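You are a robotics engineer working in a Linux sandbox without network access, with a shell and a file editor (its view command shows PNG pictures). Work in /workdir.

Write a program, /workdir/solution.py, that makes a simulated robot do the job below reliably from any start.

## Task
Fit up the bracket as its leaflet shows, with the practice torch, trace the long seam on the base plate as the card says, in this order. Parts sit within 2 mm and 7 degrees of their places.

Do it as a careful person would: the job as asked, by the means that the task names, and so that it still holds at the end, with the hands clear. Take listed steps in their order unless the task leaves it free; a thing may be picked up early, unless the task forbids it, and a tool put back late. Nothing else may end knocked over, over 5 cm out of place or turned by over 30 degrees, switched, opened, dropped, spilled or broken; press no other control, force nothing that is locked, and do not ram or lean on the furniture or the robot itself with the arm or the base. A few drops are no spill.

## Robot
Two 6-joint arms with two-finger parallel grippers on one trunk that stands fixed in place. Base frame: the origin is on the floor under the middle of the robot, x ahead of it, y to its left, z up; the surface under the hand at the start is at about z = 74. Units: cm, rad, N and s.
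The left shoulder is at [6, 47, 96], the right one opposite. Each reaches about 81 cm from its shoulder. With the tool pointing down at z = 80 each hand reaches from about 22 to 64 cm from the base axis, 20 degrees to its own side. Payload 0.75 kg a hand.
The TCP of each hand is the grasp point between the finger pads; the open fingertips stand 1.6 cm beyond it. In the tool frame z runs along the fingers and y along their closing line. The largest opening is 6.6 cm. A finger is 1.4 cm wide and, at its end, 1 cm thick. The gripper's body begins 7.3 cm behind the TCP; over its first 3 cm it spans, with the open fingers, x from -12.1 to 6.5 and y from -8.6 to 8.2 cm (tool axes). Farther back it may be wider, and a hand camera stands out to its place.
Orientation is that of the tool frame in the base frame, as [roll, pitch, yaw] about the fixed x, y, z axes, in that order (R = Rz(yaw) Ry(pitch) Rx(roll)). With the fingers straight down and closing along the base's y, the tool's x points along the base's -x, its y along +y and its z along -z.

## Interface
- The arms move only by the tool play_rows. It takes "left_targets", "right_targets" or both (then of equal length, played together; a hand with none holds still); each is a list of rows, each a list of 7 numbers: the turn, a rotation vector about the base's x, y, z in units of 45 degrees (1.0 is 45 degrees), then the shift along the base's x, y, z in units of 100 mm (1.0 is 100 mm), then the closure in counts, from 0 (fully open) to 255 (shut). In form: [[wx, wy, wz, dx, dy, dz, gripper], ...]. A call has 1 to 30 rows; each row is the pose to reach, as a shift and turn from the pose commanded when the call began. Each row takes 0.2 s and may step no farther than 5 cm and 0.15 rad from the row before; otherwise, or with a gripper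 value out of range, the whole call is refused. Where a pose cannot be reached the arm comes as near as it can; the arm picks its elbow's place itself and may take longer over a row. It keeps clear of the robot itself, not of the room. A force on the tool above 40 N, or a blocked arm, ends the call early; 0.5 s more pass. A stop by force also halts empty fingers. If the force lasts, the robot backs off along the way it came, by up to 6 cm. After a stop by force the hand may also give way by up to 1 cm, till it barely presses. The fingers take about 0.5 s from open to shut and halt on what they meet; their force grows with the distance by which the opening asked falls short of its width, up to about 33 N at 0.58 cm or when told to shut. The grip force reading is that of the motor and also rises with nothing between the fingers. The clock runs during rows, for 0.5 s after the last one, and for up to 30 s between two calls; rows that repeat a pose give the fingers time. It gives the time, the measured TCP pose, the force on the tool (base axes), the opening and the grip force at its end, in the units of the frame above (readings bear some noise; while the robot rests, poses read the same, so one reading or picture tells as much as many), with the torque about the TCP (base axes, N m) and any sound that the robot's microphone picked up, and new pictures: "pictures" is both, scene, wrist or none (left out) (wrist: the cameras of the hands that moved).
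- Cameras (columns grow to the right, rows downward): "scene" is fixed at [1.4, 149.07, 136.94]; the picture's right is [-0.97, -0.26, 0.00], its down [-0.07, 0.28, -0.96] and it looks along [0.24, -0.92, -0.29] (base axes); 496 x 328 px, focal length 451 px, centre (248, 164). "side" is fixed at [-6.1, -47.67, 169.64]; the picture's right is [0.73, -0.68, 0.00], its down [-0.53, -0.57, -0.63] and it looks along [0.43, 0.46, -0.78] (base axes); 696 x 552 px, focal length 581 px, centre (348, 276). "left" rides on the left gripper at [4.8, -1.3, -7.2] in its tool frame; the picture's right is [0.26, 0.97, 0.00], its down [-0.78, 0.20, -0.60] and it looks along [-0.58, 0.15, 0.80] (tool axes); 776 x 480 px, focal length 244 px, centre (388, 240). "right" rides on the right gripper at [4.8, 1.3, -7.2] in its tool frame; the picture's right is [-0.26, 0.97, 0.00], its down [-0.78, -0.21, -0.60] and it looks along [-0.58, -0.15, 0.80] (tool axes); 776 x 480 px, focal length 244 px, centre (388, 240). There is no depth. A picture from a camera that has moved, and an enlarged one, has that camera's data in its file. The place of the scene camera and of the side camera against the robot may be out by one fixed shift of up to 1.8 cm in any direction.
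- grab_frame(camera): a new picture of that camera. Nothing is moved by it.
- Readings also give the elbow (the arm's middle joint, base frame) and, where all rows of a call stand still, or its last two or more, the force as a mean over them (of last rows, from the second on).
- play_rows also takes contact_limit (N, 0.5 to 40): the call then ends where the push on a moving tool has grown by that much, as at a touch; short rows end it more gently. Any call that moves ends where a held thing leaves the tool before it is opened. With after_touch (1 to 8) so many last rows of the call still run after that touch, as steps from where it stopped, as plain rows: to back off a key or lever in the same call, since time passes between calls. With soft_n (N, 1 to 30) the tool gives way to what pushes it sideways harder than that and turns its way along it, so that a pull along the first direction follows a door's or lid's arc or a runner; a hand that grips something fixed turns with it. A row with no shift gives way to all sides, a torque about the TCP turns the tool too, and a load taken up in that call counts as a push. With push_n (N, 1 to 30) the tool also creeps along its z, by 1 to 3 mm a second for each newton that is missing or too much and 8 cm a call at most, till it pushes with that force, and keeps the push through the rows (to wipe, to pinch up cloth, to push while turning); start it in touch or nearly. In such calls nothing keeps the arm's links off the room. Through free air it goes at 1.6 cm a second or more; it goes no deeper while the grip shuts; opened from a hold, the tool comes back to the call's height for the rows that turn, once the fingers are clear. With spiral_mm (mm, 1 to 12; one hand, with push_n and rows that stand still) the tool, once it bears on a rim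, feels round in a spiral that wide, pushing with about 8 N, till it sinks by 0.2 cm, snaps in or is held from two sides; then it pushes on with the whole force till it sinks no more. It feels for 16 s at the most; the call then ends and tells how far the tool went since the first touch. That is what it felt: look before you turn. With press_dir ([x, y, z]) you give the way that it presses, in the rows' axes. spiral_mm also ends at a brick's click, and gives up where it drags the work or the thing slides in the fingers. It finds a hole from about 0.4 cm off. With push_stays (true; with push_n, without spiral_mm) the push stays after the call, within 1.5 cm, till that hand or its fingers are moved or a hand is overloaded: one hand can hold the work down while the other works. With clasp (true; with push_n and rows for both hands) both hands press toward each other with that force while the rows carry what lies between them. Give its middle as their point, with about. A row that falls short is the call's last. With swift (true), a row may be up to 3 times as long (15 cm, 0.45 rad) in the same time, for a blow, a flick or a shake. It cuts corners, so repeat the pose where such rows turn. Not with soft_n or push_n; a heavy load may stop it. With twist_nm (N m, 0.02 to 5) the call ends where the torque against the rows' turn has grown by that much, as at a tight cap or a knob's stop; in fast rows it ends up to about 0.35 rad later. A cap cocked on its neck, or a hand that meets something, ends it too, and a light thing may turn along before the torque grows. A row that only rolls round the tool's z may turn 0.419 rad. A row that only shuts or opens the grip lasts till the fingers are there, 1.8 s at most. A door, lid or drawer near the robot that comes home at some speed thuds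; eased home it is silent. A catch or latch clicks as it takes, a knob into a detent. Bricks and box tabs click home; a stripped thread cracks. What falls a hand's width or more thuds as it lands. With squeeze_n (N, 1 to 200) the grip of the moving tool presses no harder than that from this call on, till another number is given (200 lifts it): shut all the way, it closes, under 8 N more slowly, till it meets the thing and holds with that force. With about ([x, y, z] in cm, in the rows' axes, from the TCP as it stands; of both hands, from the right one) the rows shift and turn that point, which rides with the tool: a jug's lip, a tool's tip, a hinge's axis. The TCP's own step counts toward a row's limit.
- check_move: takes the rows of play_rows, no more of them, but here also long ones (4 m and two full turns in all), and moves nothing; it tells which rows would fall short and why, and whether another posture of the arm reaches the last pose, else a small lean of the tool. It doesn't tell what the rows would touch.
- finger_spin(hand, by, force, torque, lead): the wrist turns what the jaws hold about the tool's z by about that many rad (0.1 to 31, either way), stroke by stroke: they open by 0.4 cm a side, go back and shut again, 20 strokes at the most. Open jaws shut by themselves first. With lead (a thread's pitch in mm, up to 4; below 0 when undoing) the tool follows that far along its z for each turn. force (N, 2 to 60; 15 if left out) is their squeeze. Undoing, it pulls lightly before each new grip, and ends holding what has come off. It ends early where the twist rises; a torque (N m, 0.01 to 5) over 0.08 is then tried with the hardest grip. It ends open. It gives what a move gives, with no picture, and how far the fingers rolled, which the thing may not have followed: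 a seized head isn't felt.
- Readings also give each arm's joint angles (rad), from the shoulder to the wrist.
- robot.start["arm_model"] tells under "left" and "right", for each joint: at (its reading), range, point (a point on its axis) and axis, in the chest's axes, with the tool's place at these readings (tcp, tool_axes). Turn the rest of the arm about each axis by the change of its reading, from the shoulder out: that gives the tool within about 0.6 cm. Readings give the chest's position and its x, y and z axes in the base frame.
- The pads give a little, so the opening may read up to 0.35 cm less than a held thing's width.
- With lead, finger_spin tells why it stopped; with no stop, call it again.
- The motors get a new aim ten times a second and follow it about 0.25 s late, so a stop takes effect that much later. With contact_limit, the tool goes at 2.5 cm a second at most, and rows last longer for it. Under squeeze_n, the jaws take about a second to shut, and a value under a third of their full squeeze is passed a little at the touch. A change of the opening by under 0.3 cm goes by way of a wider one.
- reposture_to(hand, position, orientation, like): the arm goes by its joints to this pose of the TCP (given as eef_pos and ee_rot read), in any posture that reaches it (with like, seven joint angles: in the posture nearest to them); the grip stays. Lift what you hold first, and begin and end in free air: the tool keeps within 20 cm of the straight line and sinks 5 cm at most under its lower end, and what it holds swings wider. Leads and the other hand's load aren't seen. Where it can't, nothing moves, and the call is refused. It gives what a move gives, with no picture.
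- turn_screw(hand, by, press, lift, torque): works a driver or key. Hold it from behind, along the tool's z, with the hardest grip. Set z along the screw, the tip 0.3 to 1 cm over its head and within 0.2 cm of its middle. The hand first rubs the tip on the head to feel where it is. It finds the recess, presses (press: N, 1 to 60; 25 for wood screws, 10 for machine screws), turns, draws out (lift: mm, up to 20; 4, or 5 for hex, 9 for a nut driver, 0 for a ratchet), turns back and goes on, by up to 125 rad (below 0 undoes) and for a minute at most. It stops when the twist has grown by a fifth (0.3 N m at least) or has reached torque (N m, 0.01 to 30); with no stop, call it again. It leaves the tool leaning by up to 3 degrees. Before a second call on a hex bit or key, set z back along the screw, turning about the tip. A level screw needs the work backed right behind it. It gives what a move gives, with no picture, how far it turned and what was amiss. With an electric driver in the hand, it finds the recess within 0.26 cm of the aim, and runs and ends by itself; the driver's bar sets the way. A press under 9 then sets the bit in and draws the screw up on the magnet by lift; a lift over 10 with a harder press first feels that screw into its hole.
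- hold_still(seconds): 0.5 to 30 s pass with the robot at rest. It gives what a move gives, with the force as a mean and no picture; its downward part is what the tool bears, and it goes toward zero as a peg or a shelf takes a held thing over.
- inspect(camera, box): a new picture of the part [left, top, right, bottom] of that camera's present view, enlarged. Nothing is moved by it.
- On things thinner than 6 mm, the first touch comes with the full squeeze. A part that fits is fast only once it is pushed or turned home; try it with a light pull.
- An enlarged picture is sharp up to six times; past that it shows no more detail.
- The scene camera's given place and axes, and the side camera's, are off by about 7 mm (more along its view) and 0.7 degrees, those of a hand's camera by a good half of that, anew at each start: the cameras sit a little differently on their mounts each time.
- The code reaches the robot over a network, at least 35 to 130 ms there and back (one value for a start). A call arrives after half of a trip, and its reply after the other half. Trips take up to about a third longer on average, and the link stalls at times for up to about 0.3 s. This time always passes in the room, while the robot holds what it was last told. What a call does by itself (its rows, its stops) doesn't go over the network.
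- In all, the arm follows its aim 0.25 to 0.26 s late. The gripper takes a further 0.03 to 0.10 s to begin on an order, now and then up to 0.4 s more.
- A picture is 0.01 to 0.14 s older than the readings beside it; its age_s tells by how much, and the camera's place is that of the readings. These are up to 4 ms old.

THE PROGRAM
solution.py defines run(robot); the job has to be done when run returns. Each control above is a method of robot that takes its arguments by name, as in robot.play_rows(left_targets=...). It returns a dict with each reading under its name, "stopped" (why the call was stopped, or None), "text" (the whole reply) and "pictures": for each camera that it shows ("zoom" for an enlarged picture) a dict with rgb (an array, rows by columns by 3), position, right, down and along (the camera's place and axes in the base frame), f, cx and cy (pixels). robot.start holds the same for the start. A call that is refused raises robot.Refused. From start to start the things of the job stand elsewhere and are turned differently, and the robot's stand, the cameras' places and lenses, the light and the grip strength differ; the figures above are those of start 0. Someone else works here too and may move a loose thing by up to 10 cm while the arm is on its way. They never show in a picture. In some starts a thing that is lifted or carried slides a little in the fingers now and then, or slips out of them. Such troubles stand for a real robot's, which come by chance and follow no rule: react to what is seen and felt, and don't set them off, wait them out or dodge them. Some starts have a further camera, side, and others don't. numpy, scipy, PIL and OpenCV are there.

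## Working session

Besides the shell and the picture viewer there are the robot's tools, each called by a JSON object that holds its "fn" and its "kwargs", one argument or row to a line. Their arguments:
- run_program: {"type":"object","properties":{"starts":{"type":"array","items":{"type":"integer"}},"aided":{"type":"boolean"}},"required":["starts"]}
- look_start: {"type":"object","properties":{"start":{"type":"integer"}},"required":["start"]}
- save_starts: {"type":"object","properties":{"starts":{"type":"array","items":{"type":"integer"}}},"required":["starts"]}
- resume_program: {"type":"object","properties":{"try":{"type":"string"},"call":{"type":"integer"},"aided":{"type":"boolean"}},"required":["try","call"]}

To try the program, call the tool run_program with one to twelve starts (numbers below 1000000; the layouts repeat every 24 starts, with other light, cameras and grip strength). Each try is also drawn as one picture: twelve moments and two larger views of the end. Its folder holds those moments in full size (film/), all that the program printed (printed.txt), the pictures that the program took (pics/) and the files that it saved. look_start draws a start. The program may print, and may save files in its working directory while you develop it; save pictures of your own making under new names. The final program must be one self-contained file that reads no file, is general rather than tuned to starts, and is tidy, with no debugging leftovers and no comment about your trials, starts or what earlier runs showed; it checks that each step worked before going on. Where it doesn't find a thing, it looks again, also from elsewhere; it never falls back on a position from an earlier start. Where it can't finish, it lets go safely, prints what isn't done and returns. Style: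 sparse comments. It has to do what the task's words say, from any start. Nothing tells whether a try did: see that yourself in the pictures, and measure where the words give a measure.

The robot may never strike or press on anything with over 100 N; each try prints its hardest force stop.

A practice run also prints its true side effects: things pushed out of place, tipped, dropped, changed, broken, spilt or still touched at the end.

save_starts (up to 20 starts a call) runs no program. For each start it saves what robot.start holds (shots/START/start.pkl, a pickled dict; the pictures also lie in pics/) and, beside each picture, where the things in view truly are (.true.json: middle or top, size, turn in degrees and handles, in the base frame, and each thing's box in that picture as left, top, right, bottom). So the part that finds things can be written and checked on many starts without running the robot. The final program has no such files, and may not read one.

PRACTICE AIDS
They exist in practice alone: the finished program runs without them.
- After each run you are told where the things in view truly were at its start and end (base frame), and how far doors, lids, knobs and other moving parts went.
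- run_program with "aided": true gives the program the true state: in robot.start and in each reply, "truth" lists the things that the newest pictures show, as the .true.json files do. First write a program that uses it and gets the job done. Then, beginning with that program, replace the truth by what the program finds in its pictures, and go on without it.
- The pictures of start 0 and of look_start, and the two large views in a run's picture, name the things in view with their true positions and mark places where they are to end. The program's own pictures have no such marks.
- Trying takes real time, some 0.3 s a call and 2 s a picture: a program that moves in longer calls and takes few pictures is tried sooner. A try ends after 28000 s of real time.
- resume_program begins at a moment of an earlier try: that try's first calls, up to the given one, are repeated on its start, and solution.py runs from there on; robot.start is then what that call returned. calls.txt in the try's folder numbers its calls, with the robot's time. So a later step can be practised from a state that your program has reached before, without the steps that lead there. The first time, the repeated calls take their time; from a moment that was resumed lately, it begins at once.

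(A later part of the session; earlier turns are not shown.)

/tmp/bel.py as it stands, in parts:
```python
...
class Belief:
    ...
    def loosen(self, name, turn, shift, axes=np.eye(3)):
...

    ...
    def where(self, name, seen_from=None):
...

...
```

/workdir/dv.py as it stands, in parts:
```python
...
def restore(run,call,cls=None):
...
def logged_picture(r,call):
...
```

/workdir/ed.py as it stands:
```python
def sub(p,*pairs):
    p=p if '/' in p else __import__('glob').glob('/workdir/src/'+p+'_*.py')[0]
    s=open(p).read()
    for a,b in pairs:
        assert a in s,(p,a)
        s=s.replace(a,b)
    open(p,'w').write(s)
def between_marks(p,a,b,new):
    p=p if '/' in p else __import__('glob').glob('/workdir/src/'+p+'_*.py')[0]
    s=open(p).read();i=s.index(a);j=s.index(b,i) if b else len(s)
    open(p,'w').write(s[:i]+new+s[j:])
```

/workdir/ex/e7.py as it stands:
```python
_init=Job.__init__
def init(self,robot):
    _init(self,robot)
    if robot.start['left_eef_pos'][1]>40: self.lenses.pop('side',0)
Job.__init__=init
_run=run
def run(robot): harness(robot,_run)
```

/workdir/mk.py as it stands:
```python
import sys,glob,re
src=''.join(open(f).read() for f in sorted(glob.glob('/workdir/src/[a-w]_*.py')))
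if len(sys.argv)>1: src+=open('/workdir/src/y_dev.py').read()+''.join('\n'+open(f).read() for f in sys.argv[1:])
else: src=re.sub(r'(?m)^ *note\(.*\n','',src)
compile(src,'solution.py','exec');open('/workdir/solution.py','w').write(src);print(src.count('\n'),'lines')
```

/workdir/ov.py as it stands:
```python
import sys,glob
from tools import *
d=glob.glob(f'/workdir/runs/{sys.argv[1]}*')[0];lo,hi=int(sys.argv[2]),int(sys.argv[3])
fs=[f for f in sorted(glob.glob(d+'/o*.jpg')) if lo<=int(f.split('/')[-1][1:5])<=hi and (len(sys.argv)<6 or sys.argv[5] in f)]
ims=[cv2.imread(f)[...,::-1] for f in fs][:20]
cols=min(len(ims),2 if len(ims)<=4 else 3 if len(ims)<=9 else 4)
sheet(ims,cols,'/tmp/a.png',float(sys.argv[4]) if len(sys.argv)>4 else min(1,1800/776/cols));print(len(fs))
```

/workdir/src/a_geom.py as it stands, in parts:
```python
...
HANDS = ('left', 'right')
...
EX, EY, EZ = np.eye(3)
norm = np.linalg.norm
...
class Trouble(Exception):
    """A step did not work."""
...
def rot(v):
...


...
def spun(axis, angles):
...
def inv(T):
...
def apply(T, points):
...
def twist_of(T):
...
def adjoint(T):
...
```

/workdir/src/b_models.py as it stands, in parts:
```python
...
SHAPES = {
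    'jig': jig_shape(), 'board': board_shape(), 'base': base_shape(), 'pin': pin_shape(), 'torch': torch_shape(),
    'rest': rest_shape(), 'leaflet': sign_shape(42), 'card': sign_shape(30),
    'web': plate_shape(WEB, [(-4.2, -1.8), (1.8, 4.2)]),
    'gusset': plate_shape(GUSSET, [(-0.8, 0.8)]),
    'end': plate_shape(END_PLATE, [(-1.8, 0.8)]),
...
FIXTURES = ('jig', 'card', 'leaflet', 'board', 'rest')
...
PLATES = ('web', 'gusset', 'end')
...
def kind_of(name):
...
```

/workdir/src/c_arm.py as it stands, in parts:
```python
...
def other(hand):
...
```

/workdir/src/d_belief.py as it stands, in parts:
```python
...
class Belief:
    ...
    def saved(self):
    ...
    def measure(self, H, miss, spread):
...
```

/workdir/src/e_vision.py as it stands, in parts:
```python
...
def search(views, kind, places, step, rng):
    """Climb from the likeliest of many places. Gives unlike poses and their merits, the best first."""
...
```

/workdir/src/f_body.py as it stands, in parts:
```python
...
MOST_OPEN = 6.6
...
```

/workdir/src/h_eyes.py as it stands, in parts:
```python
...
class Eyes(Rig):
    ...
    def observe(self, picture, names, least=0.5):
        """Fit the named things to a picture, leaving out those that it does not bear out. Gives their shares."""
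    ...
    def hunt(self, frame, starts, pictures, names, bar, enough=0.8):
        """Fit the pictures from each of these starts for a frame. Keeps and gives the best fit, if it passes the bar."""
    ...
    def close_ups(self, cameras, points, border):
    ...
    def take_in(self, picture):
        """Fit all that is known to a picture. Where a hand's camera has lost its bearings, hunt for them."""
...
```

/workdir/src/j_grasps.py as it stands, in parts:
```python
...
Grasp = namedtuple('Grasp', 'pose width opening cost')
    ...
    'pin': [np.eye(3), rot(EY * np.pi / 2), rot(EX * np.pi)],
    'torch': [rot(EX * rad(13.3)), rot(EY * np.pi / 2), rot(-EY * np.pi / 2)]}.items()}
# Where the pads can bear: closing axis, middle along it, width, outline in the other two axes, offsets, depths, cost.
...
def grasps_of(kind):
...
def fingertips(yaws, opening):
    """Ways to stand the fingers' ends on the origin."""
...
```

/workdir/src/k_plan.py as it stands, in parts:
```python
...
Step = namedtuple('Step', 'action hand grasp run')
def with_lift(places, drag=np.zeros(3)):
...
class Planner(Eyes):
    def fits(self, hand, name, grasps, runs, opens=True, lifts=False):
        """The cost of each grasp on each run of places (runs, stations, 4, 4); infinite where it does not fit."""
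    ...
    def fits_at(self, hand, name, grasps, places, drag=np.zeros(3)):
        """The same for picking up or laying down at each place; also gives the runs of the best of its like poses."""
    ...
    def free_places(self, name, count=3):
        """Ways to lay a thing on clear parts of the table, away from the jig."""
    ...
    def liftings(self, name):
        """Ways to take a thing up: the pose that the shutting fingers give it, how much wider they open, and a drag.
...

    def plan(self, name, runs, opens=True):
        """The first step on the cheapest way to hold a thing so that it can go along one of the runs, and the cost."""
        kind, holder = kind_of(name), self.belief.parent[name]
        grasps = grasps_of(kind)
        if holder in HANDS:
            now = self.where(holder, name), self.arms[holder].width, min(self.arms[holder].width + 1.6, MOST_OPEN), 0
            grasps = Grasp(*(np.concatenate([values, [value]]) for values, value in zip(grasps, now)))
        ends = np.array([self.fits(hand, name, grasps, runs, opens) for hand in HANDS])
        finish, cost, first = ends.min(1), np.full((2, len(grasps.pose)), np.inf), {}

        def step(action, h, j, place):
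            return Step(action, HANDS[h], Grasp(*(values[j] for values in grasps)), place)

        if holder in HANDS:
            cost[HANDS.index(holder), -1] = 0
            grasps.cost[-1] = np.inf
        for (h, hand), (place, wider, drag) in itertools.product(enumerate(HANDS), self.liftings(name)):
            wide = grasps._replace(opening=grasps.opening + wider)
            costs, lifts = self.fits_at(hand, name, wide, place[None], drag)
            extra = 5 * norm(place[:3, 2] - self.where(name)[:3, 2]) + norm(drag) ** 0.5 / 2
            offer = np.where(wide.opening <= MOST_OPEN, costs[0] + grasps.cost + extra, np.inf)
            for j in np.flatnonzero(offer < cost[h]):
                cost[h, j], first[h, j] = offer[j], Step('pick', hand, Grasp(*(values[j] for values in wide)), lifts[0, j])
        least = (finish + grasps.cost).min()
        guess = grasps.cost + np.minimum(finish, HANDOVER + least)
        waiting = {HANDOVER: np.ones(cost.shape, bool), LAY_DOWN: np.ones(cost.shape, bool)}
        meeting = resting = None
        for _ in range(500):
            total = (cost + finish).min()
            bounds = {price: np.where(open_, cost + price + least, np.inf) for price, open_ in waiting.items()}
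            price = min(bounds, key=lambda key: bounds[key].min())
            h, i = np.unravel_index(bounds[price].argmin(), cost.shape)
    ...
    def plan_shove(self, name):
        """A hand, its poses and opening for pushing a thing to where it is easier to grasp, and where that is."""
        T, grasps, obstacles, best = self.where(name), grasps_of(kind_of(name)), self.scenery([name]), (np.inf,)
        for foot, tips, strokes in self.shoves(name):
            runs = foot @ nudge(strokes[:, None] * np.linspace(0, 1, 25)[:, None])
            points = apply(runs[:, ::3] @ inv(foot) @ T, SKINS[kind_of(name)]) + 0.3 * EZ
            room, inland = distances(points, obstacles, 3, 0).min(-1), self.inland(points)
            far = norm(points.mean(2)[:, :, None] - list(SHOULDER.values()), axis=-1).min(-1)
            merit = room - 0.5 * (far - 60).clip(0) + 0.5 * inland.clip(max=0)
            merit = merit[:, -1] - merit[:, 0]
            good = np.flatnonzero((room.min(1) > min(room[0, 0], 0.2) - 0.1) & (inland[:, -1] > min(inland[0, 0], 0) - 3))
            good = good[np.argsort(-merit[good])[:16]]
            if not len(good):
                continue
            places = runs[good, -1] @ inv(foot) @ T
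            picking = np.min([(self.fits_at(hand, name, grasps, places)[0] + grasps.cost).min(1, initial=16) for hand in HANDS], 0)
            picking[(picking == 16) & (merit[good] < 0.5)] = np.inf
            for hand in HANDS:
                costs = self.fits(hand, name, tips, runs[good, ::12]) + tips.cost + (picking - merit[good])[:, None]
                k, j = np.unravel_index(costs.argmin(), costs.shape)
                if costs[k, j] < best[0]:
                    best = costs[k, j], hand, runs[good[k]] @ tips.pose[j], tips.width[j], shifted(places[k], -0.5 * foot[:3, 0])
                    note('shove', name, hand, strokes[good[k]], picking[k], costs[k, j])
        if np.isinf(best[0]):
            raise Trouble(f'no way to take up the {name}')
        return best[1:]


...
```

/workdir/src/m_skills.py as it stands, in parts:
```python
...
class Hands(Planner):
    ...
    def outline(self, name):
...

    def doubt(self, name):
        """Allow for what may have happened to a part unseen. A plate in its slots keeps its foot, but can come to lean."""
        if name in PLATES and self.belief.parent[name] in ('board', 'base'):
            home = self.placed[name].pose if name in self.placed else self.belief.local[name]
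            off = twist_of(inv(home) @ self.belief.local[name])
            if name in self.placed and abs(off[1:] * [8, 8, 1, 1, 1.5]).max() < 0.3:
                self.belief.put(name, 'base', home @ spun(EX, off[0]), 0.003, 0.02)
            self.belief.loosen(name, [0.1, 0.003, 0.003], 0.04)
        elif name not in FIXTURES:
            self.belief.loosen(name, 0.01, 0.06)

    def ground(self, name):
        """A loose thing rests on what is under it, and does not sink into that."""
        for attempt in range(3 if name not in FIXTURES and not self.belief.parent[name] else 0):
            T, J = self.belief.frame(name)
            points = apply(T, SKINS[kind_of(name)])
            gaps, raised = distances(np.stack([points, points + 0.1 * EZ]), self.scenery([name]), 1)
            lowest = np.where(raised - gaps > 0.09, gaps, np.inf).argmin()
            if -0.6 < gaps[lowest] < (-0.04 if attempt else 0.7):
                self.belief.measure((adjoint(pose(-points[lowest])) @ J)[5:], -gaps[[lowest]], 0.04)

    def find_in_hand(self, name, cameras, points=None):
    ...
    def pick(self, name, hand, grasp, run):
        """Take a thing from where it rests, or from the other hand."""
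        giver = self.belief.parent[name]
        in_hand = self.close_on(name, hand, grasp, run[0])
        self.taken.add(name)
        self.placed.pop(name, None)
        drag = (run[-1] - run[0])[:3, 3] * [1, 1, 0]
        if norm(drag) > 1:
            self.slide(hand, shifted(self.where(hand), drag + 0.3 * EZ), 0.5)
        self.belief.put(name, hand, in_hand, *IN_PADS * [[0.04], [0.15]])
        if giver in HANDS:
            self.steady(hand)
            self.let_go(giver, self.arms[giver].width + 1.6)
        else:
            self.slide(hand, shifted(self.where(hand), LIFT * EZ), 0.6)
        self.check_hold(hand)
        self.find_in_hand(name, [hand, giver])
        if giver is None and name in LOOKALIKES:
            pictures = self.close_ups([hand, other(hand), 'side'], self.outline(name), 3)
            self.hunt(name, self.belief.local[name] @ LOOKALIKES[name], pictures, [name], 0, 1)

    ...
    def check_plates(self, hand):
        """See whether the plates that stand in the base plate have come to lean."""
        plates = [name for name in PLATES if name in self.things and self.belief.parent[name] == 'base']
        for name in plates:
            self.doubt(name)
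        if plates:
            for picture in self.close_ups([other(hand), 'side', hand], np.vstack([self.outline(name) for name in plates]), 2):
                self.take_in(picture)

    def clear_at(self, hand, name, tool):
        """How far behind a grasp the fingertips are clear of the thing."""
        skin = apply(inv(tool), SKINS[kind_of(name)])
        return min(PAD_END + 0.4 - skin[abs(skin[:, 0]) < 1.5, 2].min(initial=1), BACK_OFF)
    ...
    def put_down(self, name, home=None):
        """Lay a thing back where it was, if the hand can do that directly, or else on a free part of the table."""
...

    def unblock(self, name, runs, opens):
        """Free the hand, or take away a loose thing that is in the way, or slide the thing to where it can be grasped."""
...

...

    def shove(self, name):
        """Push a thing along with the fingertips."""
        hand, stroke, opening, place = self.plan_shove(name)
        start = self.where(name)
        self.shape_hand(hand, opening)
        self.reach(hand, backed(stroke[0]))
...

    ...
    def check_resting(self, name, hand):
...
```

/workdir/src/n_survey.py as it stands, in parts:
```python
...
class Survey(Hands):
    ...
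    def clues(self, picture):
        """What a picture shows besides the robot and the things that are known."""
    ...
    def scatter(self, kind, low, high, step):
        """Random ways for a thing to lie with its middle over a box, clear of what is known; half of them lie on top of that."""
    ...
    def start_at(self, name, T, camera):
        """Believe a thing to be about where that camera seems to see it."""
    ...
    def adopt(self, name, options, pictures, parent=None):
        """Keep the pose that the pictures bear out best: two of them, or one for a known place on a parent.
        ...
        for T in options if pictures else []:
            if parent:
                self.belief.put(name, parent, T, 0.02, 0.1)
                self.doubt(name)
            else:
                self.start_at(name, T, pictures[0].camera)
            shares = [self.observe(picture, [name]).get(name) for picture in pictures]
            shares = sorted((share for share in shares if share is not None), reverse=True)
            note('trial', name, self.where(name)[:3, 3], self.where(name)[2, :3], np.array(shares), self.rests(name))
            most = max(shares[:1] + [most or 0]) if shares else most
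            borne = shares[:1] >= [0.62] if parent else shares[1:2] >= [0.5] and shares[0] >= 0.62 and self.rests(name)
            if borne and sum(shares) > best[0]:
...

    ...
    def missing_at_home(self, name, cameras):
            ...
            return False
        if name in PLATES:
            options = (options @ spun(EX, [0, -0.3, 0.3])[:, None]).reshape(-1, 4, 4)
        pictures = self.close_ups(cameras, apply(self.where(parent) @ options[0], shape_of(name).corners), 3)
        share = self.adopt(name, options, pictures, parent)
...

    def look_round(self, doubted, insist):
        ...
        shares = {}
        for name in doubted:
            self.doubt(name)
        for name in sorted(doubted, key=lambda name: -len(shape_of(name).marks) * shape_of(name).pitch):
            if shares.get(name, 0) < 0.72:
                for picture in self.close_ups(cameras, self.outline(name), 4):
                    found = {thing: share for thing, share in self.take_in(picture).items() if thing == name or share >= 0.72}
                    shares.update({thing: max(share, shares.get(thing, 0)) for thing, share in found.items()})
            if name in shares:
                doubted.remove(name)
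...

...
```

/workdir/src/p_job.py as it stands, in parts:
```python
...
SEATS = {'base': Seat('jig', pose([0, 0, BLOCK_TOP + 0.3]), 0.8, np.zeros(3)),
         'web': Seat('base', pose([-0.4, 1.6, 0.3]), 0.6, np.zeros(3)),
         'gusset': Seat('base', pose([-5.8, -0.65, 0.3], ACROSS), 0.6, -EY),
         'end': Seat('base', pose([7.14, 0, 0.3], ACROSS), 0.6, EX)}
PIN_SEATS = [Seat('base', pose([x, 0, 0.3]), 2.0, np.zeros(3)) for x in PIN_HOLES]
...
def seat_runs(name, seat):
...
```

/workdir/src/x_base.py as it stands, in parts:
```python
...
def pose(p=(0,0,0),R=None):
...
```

View /tmp/a.png

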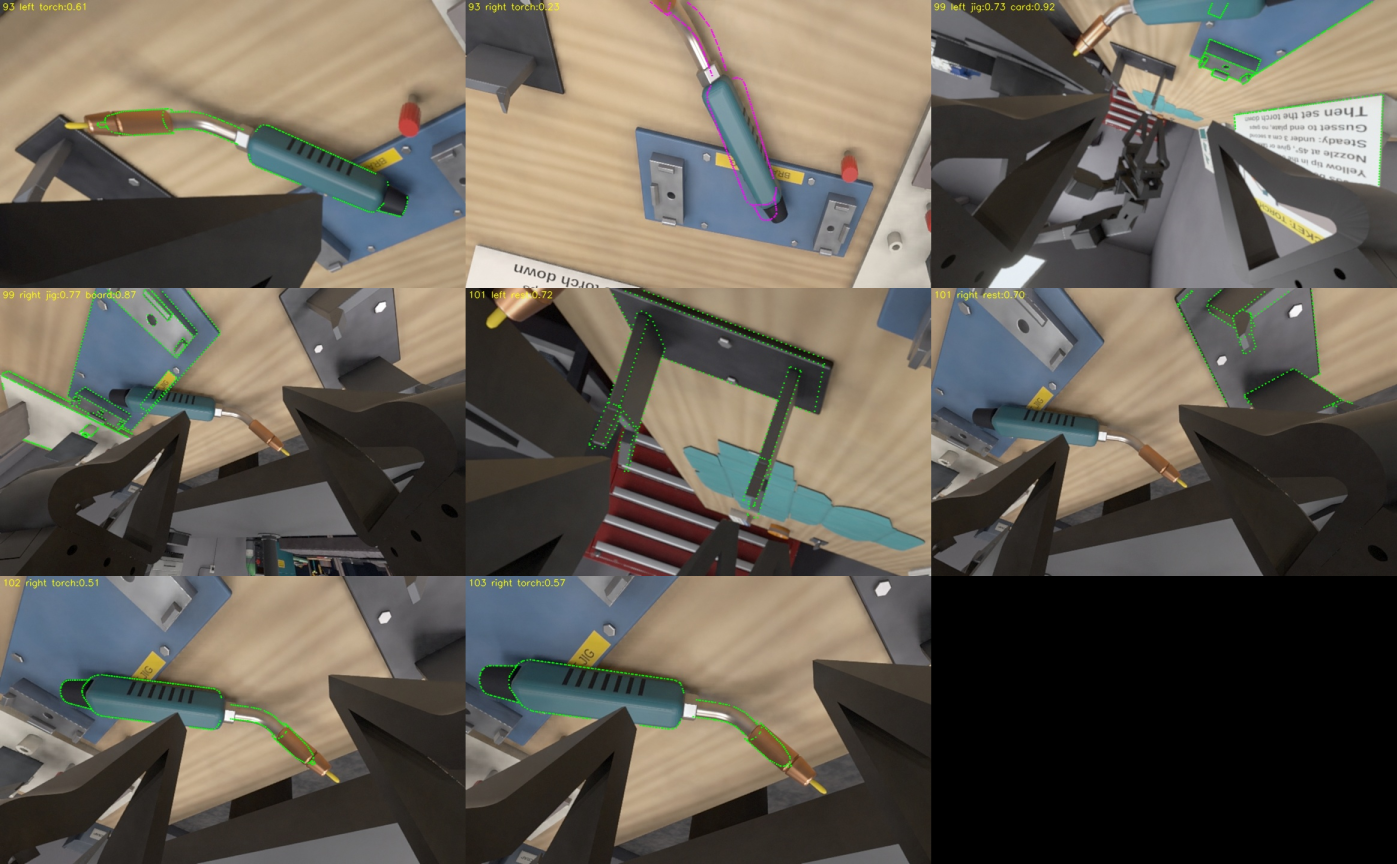

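```bash
cd /workdir && ./tq.sh 031_start19 85 168 base | grep -v "^\[[0-9]*\] \(travel\|watch\|fine\)" | cut -c1-135 | head -60
```

```text
[85] trial pin 1 [65.69 14.74 74.72] [-1. -0.05 0. ] [0.83 0.8 ] True
[85] missing [] []
[85] STEP base
[85] plan base 4.1 pick right w5.8 c2.4 z[-0.26 0. -0.97] p[0.32 0. 1.19]
[86] grip right 6.6 -> 6.6 F[-1.7 -1.6 -0.3]
[89] see right x1.0 base:0.10/0.12
[89] TROUBLE Lost('base')
[103] see left x2.6 base:0.10/0.00
[103] see right x3.2 base:0.10/0.00
[103] trial base [39. 12.06 76.68] [-0. -0. 1.] [0.1 0.1] True
[103] see left x2.6 base:0.06/0.00
[103] see right x3.2 base:0.12/0.00
[103] trial base [39. 12.06 76.68] [0. 0. 1.] [0.12 0.06] True
[103] see left x2.6 base:0.10/0.00
[103] see right x3.2 base:0.10/0.00
[103] trial base [39. 12.06 76.68] [-0. 0. -1.] [0.1 0.1] True
[103] see left x2.6 base:0.07/0.00
[103] see right x3.2 base:0.10/0.00
[103] trial base [39. 12.06 76.68] [ 0. -0. -1.] [0.1 0.07] True
[103] search base [([34.0, -15.0], 0.69), ([34.0, -15.0], 0.64), ([35.0, -15.0], 0.64), ([34.0, -15.0], 0.64), ([38.0, -15.0], 0.62)]
[105] see left x3.2 base:0.92/0.07
[105] see right x2.7 base:0.75/0.06
[105] trial base [ 34.42 -15.46 73.95] [-0.01 -0. 1. ] [0.92 0.75] True
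[105] see left x3.2 base:0.81/0.05
[105] see right x2.7 base:0.55/0.08
[105] trial base [ 34.44 -15.49 73.92] [ 0.01 0. -1. ] [0.81 0.55] False
[105] see left x3.2 base:0.74/0.10
[105] see right x2.7 base:0.45/0.00
[105] trial base [ 34.43 -15.47 73.97] [ 0.01 -0. 1. ] [0.74 0.45] True
[105] see left x3.2 base:0.77/0.04
[105] see right x2.7 base:0.52/0.06
[105] trial base [ 34.43 -15.45 73.95] [-0.01 -0. -1. ] [0.77 0.52] True
[105] missing [] []
[105] STEP base
[105] plan base inf finish left w5.8 c5.0 z[0.97 0. 0.26] p[-3.52 0. -0.94] (1.5s)
[105] plan base inf finish left w5.8 c5.0 z[0.97 0. 0.26] p[-3.52 0. -0.94] (1.7s)
[105] plan base inf finish left w5.8 c5.0 z[0.97 0. 0.26] p[-3.52 0. -0.94] (1.3s)
[105] plan base inf finish left w5.8 c5.0 z[0.97 0. 0.26] p[-3.52 0. -0.94] (1.2s)
[105] TROUBLE Trouble('no way to take up the base')
[111] see left x3.7 base:0.94/0.09
[111] see right x2.0 base:0.78/0.10
[113] see left x2.3 base:0.88/0.04
[113] see right x2.8 base:0.79/0.03
[117] missing [] []
[117] STEP base
[117] plan base 5.5 pick right w5.8 c3.2 z[-0.26 0. -0.97] p[0.43 0. 1.61] (1.3s)
[118] grip right 6.6 -> 6.6 F[-0.5 -0.1 0.3]
[121] see right x1.0 base:0.82/0.05
[122] slide right miss [-0.02 -0.17 -0.03] F[-1. -2. -0.1]
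[123] see right x1.0 base:0.82/0.04
[125] slide right miss [-0.03 -0.05 -0.05] F[-0.9 -2.9 0.5]
[126] slide right miss [0.11 0.04 0.1 ] F[ 0.1 -0.2 -0.8]
[127] grip right 0.0 -> 5.75 F[ 1.6 1.2 -0.1]
[128] slide right miss [0. 0.18 0.28] F[ 0.8 1.7 -6.7]
[129] see right x1.0 base:0.90/0.09
[131] hunt base ['base'] [0.89 0.82] [ 0.26 -0. -0.97]
[131] plan base 1.1 finish right w5.8 cinf z[-0.26 -0. -0.97] p[0.41 0.01 1.46]
[137] see right x1.0 base:0.85/0.01
[139] see right x1.0 base:0.86/0.02
[139] see left x1.4 base:0.81/0.14
```

```bash
cd /workdir && ./tq.sh 031_start18 262 386 end | grep -v "^\[[0-9]*\] \(travel\|watch\|fine\|slide\)" | cut -c1-125 | head -70
```

```text
[268] see right x1.0 end:0.84/0.03
[270] see right x1.3 end:0.85/0.04
[270] see left x3.6 end:0.67/0.16
[274] see right x1.3 end:0.73/0.01
[274] see left x3.4 end:0.68/0.07
[277] over [0.04 0.02 0.32]
[279] sink 0 0.32 [-3. -4.8 0.6]
[280] sink 0 0.08 [-4. -5.2 0.5]
[281] sink 0 0.05 [-1. 2.9 7.4]
[283] see right x1.3 end:0.77/0.03
[283] see left x3.4 end:0.83/0.06
[283] down [-0.09 0.04 0.02] 0.02894505881745258 [-1. 2.9 7.4]
[285] grip right 2.0 -> 2.02 F[-0.8 -1.4 0.2]
[288] see right x1.7 end:0.71/0.06
[288] see left x3.4 end:0.79/0.08
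[290] see left x2.2 end:0.87/0.03
[290] see right x1.3 end:0.24/0.01
[290] seated [ 0.07 0. 0. 0.03 -0.01 -0.01]
[290] STEP end
[291] grip right 4.3 -> 4.31 F[ 0.6 -0.1 -0.6]
[293] see right x1.7 end:0.81/0.07
[295] see right x1.5 end:0.70/0.05
[300] grip right 0.0 -> 0.47 F[ 0. -1.4 0.6]
[302] grip right 4.3 -> 4.34 F[ 1. 1.2 -0.2]
[305] see left x2.2 end:0.87/0.12
[305] see right x1.3 end:0.30/0.02
[305] plan end 3.5 pick right w0.5 c1.3 z[ 0.87 0. -0.5 ] p[-1.14 0. 4.71]
[306] grip right 2.1 -> 2.11 F[-0.9 -0.9 -1. ]
[308] see right x1.7 end:0.41/0.02
[309] see left x3.4 end:0.79/0.15
[311] see right x1.5 end:0.25/0.02
[313] grip right 0.0 -> 0.43 F[-1. -1. -0.6]
[315] see right x1.3 end:0.82/0.05
[315] plan end 1.2 finish right w0.4 cinf z[ 0.87 -0. -0.49] p[-1.27 0.02 4.66]
[317] see right x1.0 end:0.84/0.04
[319] see right x1.3 end:0.85/0.03
[319] see left x3.6 end:0.58/0.19
[323] see right x1.3 end:0.79/0.05
[323] see left x3.4 end:0.67/0.03
[329] over [0.04 0.09 0.25]
[331] sink 0 0.19 [-2.9 -3.8 1.6]
[332] sink 0 0.06 [-3.3 -1.7 1.9]
[333] sink 0 0.06 [-2.7 -2.4 1.8]
[335] see right x1.3 end:0.77/0.08
[335] see left x3.3 end:0.78/0.13
[335] down [-0.13 0. 0.02] 0.044714431564603876 [-2.7 -2.4 1.8]
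[337] grip right 2.0 -> 2.03 F[ 0.8 1.6 -1.4]
[340] see right x1.7 end:0.76/0.04
[340] see left x3.3 end:0.77/0.05
[342] see left x2.2 end:0.86/0.02
[342] see right x1.3 end:0.23/0.01
[342] seated [ 0.08 -0. 0. 0.01 -0.01 -0. ]
[342] STEP end
[343] grip right 4.3 -> 4.31 F[-0.9 0.9 0. ]
[345] see right x1.7 end:0.79/0.19
[347] see right x1.5 end:0.70/0.03
[350] grip right 0.0 -> 0.41 F[-1.9 -5. -0.2]
[352] grip right 4.3 -> 4.29 F[-1.9 -3.4 -0.4]
[355] see left x2.2 end:0.86/0.01
[355] see right x1.3 end:0.32/0.03
[355] plan end 3.5 pick right w0.5 c1.3 z[ 0.87 0. -0.5 ] p[-1.14 0. 4.71]
[356] grip right 2.1 -> 2.07 F[ 0.3 -0.7 -0.1]
[358] see right x1.7 end:0.79/0.25
[360] see right x1.5 end:0.74/0.06
[362] grip right 0.0 -> 0.42 F[-2.5 -2.7 0. ]
[364] see right x1.3 end:0.84/0.11
[364] plan end 1.2 finish right w0.4 cinf z[ 0.87 -0. -0.48] p[-1.24 0.01 4.77]
[366] see right x1.0 end:0.84/0.04
[368] see right x1.3 end:0.85/0.04
[368] see left x3.6 end:0.66/0.17
```

```bash
cd /workdir && cat > /tmp/t.py <<'E'
import sys,time; sys.path.insert(0,'/workdir')
from dv import *
import dv; dv.note=lambda *a:None
r=restore('031_start18',290)
for c in (270,283,288,290,305,340,342,385):
    t=r.log[c][2].get('truth') or []
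    print(c,[ {k:v for k,v in x.items() if k not in('box','name','size')} for x in t if x['name']=='end plate'])
for c in (288,289,290,291):
    r=restore('031_start18',c); print(c,twist_of(inv(SEATS['end'].pose)@r.where('end','base')).round(3))
r=restore('031_start19',105); T=r.where('base'); print(T, apply(T,SHAPES['base'].corners)[:,2])
r=restore('031_start19',117); T=r.where('base'); print(T[:3,3], apply(T,SHAPES['base'].corners)[:,2])
E
python3 /tmp/t.py 2>&1 | cut -c1-220;  python3 ov.py 031_start18 287 290 0.8; ./tq.sh 031_start19 139 168 base | grep -v "^\[[0-9]*\] \(travel\|watch\|fine\)" | cut -c1-135 | head -24
```

```text
270 [{'centre': [56.7, -2.6, 83.6], 'yaw': 0.0, 'tilt': 0, 'foot_top_z': [80.0, 87.2]}]
283 [{'centre': [56.7, -1.1, 80.4], 'yaw': 0.0, 'tilt': 0, 'foot_top_z': [76.8, 84.0]}]
288 [{'centre': [56.7, -1.1, 80.4], 'yaw': 0.0, 'tilt': 0, 'foot_top_z': [76.8, 84.0]}]
290 [{'centre': [56.7, -1.1, 80.4], 'yaw': 0.0, 'tilt': 0, 'foot_top_z': [76.8, 84.0]}]
305 [{'centre': [56.7, -1.1, 80.4], 'yaw': -1.0, 'tilt': 0, 'foot_top_z': [76.8, 84.0]}]
340 [{'centre': [56.7, -1.1, 80.4], 'yaw': 0.0, 'tilt': 0, 'foot_top_z': [76.8, 84.0]}]
342 [{'centre': [56.7, -1.1, 80.4], 'yaw': 0.0, 'tilt': 0, 'foot_top_z': [76.8, 84.0]}]
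385 [{'centre': [56.7, -1.0, 80.4], 'yaw': 0.0, 'tilt': 0, 'foot_top_z': [76.8, 84.0]}]
288 [0.01 0.01 0.01 0.07 0.1  0.01]
289 [0.01 0.01 0.01 0.07 0.1  0.01]
290 [ 0.07  0.    0.    0.03 -0.01 -0.01]
291 [ 0.07  0.    0.    0.03 -0.01 -0.01]
[[ -1.     0.07   0.    34.25]
 [ -0.07  -1.     0.   -15.49]
 [  0.     0.     1.    74.17]
 [  0.     0.     0.     1.  ]] [73.85 74.45 73.86 74.46 73.89 74.49 73.9  74.5 ]
[ 34.19 -15.48  74.3 ] [74.01 74.61 73.97 74.57 74.03 74.63 73.99 74.59]
4
[139] see right x1.0 base:0.86/0.02
[139] see left x1.4 base:0.81/0.14
[140] slide right miss [0.06 0.07 0.27] F[ 2.4 0.6 -4.2]
[141] slide right miss [-0.01 -0.02 0.18] F[-0.1 -0.1 -6.3]
[143] see right x1.0 base:0.93/0.02
[143] see left x1.4 base:0.83/0.04
[149] over [0.04 0.06 0.22]
[150] STOP stopped in row 5 (right hand): the held thing left the tool; the commanded pose is now the measured one
[150] TROUBLE Lost('base')
[155] grip right 6.6 -> 6.62 F[-1. -0.1 -1. ]
[166] search base [([55.0, -17.0], 0.48), ([53.0, -15.0], 0.47), ([52.0, -15.0], 0.47), ([53.0, -15.0], 0.46), ([52.0, -15.0], 0.46)]
[168] see left x4.4 base:0.89/1.05
[168] see right x4.0 base:0.88/0.95
[168] trial base [ 51.6 -14.76 76.91] [0. 0. 1.] [0.89 0.88] True
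[168] see left x4.4 base:0.73/1.68
[168] see right x4.0 base:0.63/0.94
[168] trial base [ 51.62 -16.11 76.89] [ 0. 0. -1.] [0.73 0.63] True
[168] see left x4.4 base:0.77/1.40
[168] see right x4.0 base:0.74/0.09
[168] trial base [ 52.82 -14.72 75.65] [-0.02 0.04 -1. ] [0.77 0.74] False
[168] see left x4.4 base:0.69/2.14
[168] see right x4.0 base:0.70/0.17
[168] trial base [ 51.99 -14.81 76.91] [-0. -0.08 -1. ] [0.7 0.69] True
[168] missing [] []
```

View /tmp/a.png

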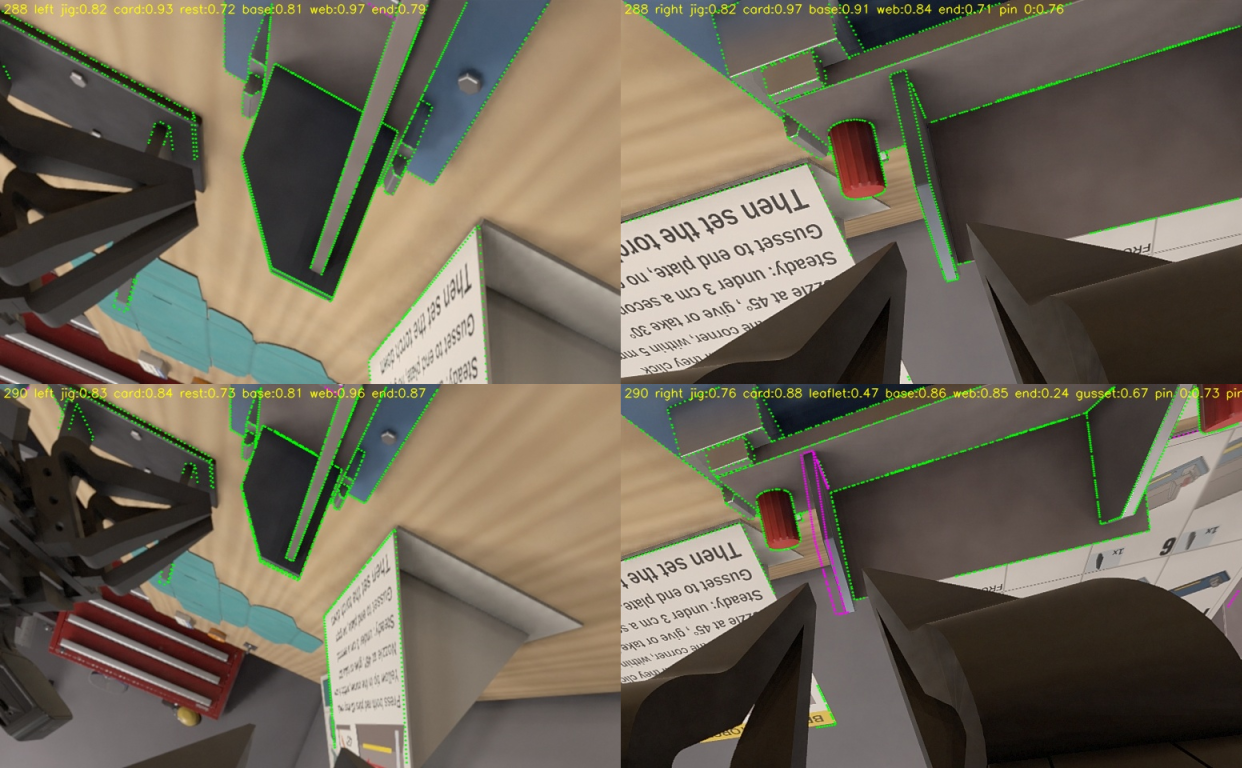

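```bash
cd /workdir && cat > /tmp/e1.py <<'E'
import sys; sys.path.insert(0,'/workdir')
from ed import *
sub('j',("rot(EY * np.pi / 2), rot(-EY * np.pi / 2)]}","rot(EY * np.pi / 2), rot(-EY * np.pi / 2), rot(EY * np.pi)]}"))
between_marks('m',"    def doubt(self, name):","    def ground(",'''    def check_lean(self, name, pictures):
        """A plate in its slots stands upright or leans well over. Gives its share of each picture."""
        T = self.belief.local[name] @ spun(EX, -np.arcsin(self.belief.local[name][2, 1]))
        if name in self.placed and abs(twist_of(inv(self.placed[name].pose) @ T) * [0, 8, 8, 1, 1, 1.5]).max() < 0.3:
            T = self.placed[name].pose
        self.belief.put(name, self.belief.parent[name], T, 0.012, 0.05 if name in self.placed else 0.1)
        shares = self.hunt(name, [T], pictures, [name], -1)
        if any(0 < share < 0.6 for share in shares):
            upright = self.belief.saved()
            self.belief.loosen(name, [0.05, 0, 0], 0.04)
            leaning = self.hunt(name, T @ spun(EX, [-0.42, -0.28, -0.15, 0.15, 0.28, 0.42]), pictures, [name], sum(shares) + 0.2)
            if leaning:
                return leaning
            self.belief.restore(upright)
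        return shares

''')
sub('m',("""                self.belief.measure((adjoint(pose(-points[lowest])) @ J)[5:], -gaps[[lowest]], 0.04)
""","""                self.belief.loosen(name, 0, gaps[lowest] / 2 * EZ, pose(R=T[:3, :3].T))
                self.belief.measure((adjoint(pose(-points[lowest])) @ J)[5:], -gaps[[lowest]], 0.04)
"""),
("""        for name in plates:
            self.doubt(name)
        if plates:
            for picture in self.close_ups([other(hand), 'side', hand], np.vstack([self.outline(name) for name in plates]), 2):
                self.take_in(picture)
""","""        if plates:
            pictures = self.close_ups([other(hand), 'side', hand], np.vstack([self.outline(name) for name in plates]), 2)
            for picture in pictures:
                self.take_in(picture)
            for name in plates:
                self.check_lean(name, pictures)
"""))
between_marks('m',"    def unblock(self","    def shove(",'''    def in_the_way(self, name, possible):
        """The fewest movable things that have to go before something is possible."""
        def possible_without(gone):
            self.things = [thing for thing in everything if thing not in gone]
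            result = possible()
            self.things = everything
            return result

        everything = self.things
        gone = [thing for thing in everything if thing not in (name, *FIXTURES) and self.belief.parent[thing] in (None, 'board')]
        if not possible_without(gone):
            return []
        for thing in sorted(gone, key=lambda thing: self.belief.parent[thing] is None):
            if possible_without(set(gone) - {thing}):
                gone.remove(thing)
        return gone

    def unblock(self, name, runs, opens):
        """Free the hand, or take away what is in the way, or push the thing to where it can be grasped."""
        def can_bring():
            return self.pickings(name, grasps)[1] and any(np.isfinite(self.fits(hand, name, grasps, runs(), opens)).any() for hand in HANDS)

        def clear(things):
            for thing in things:
                if np.isfinite(self.plan(thing, with_lift(self.free_places(thing)))[1]):
                    self.put_down(thing)
                    return True

        grasps = grasps_of(kind_of(name))
        if self.belief.parent[name] in HANDS:
            done = clear([name])
        else:
            done = (clear(self.in_the_way(name, can_bring)) or self.shove(name)
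                    or clear(self.in_the_way(name, lambda: self.plan_shove(name))))
        if not done:
            raise Trouble(f'no way to move the {name}')

''')
sub('m',('''        """Push a thing along with the fingertips."""
        hand, stroke, opening, place = self.plan_shove(name)
        start = self.where(name)
''','''        """Push a thing along with the fingertips. Tells whether there was a way to."""
        planned, start = self.plan_shove(name), self.where(name)
        if not planned:
            return False
        hand, stroke, opening, place = planned
'''),('''        self.taken.add(name)
        self.check_resting(name, hand)
''','''        self.taken.add(name)
        self.check_resting(name, hand)
        return True
'''))
sub('k',("""        if np.isinf(best[0]):
            raise Trouble(f'no way to take up the {name}')
""",""),
("""        finish, cost, first = ends.min(1), np.full((2, len(grasps.pose)), np.inf), {}
""","""        finish, (cost, first) = ends.min(1), self.pickings(name, grasps)
"""),
("""        for (h, hand), (place, wider, drag) in itertools.product(enumerate(HANDS), self.liftings(name)):
            wide = grasps._replace(opening=grasps.opening + wider)
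            costs, lifts = self.fits_at(hand, name, wide, place[None], drag)
            extra = 5 * norm(place[:3, 2] - self.where(name)[:3, 2]) + norm(drag) ** 0.5 / 2
            offer = np.where(wide.opening <= MOST_OPEN, costs[0] + grasps.cost + extra, np.inf)
            for j in np.flatnonzero(offer < cost[h]):
                cost[h, j], first[h, j] = offer[j], Step('pick', hand, Grasp(*(values[j] for values in wide)), lifts[0, j])
""",""),
("""    def plan(self, name""",'''    def pickings(self, name, grasps):
        """Each hand's cost for taking a thing up by each grasp, and the steps that do it."""
        cost, steps = np.full((2, len(grasps.pose)), np.inf), {}
        for (h, hand), (place, wider, drag) in itertools.product(enumerate(HANDS), self.liftings(name)):
            wide = grasps._replace(opening=grasps.opening + wider)
            costs, lifts = self.fits_at(hand, name, wide, place[None], drag)
            extra = 5 * norm(place[:3, 2] - self.where(name)[:3, 2]) + norm(drag) ** 0.5 / 2
            offer = np.where(wide.opening <= MOST_OPEN, costs[0] + grasps.cost + extra, np.inf)
            for j in np.flatnonzero(offer < cost[h]):
                cost[h, j], steps[h, j] = offer[j], Step('pick', hand, Grasp(*(values[j] for values in wide)), lifts[0, j])
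        return cost, steps

    def plan(self, name'''))
sub('n',("""            if parent:
                self.belief.put(name, parent, T, 0.02, 0.1)
                self.doubt(name)
            else:
                self.start_at(name, T, pictures[0].camera)
            shares = [self.observe(picture, [name]).get(name) for picture in pictures]
            shares = sorted((share for share in shares if share is not None), reverse=True)
""","""            if parent:
                self.belief.put(name, parent, T, 0.02, 0.1)
            else:
                self.start_at(name, T, pictures[0].camera)
            if parent and name in PLATES:
                shares = self.check_lean(name, pictures)
            else:
                shares = [self.observe(picture, [name]).get(name) for picture in pictures]
            shares = sorted(filter(None, shares), reverse=True)
"""),
("""        if name in PLATES:
            options = (options @ spun(EX, [0, -0.3, 0.3])[:, None]).reshape(-1, 4, 4)
""",""),
("""        for name in doubted:
            self.doubt(name)
""","""        for name in set(doubted) - set(FIXTURES):
            self.belief.loosen(name, 0.01, 0.06)
"""),
("""                for picture in self.close_ups(cameras, self.outline(name), 4):
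                    found = {thing: share for thing, share in self.take_in(picture).items() if thing == name or share >= 0.72}
                    shares.update({thing: max(share, shares.get(thing, 0)) for thing, share in found.items()})
""","""                pictures = self.close_ups(cameras, self.outline(name), 4)
                for picture in pictures:
                    found = {thing: share for thing, share in self.take_in(picture).items() if thing == name or share >= 0.72}
                    shares.update({thing: max(share, shares.get(thing, 0)) for thing, share in found.items()})
                if name in shares and name in PLATES and self.belief.parent[name]:
                    shares[name] = max(self.check_lean(name, pictures), default=0)
"""))
E
python3 /tmp/e1.py && cat > /tmp/t.py <<'E'
import sys,time; sys.path.insert(0,'/workdir')
from dv import *
import dv; dv.note=lambda *a:None
r=restore('031_start18',289); pics=[logged_picture(r,c) for c in (289,290)]
for p in pics: r.take_in(p)
for n in PLATES: print(n,np.array(r.check_lean(n,pics)),twist_of(inv(SEATS[n].pose)@r.where(n,'base')).round(3))
for run,call,name in (('031_start19',204,'pin 1'),('031_start20',217,'pin 0')):
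    r=restore(run,call); t=time.time()
    def put(n,home=None):
        t=time.time();s,c=r.plan(n,with_lift(r.free_places(n)));print('put',n,c,s.action,s.hand,s.grasp.width,s.grasp.pose[:3,2],time.time()-t)
    r.put_down=put
    r.unblock(name,lambda:r.where('base')@seat_runs(name,PIN_SEATS[0]),True); print(time.time()-t)
E
python3 /tmp/t.py 2>&1 | cut -c1-220; ./tq.sh 031_start21 164 245 torch | grep -c trial
```

```text
web [0.96 0.89] [-0.   -0.    0.    0.05 -0.02  0.01]
gusset [0.   0.74] [ 0.01 -0.01  0.02  0.06 -0.03  0.02]
end [0.86 0.65] [-0.   -0.    0.    0.04  0.05  0.02]
put web 10.468773225128288 pick left 0.5 [-0.87  0.   -0.5 ] 4.673814296722412
16.72149109840393
put web 11.649358695156819 pick left 0.5 [-0.71  0.   -0.71] 3.7035162448883057
12.516051292419434
78
```

```bash
cd /workdir && cat > /tmp/t.py <<'E'
import sys,time; sys.path.insert(0,'/workdir')
from dv import *
import dv; dv.note=lambda *a:print(*a)
r=restore('031_start21',93); pics=[logged_picture(r,c) for c in (92,93)]
spot=np.array([39.4,-20.4,75.4]);step=1.6
near = r.scatter('torch', spot - [1.5, 1.5, 1.4], spot + [1.5, 1.5, 1.4], step / 2)
options, fine = search([r.clues(p) for p in pics], 'torch', near, step / 2, r.rng);print(fine[:5])
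r.adopt('torch',options[:3],pics); print('torch' in r.things)
if 'torch' in r.things:
    s,c=r.plan('torch',with_lift(r.free_places('torch')));print(c,s.action,s.hand,s.grasp.width)
E
python3 /tmp/t.py 2>&1 | cut -c1-220; python3 mk.py ex/e7.py
```

```text
[0.34 0.34 0.32 0.32 0.31]
trial torch [ 39.37 -20.68  76.26] [ 0.07 -0.11 -0.99] [0.72 0.66] True
trial torch [ 39.52 -20.6   76.28] [-0.97  0.12  0.2 ] [0.6 0.2] False
trial torch [ 39.44 -20.68  76.25] [ 0.07 -0.11 -0.99] [0.72 0.66] True
True
1.0804081663842164 pick right 3.0
2567 lines
```

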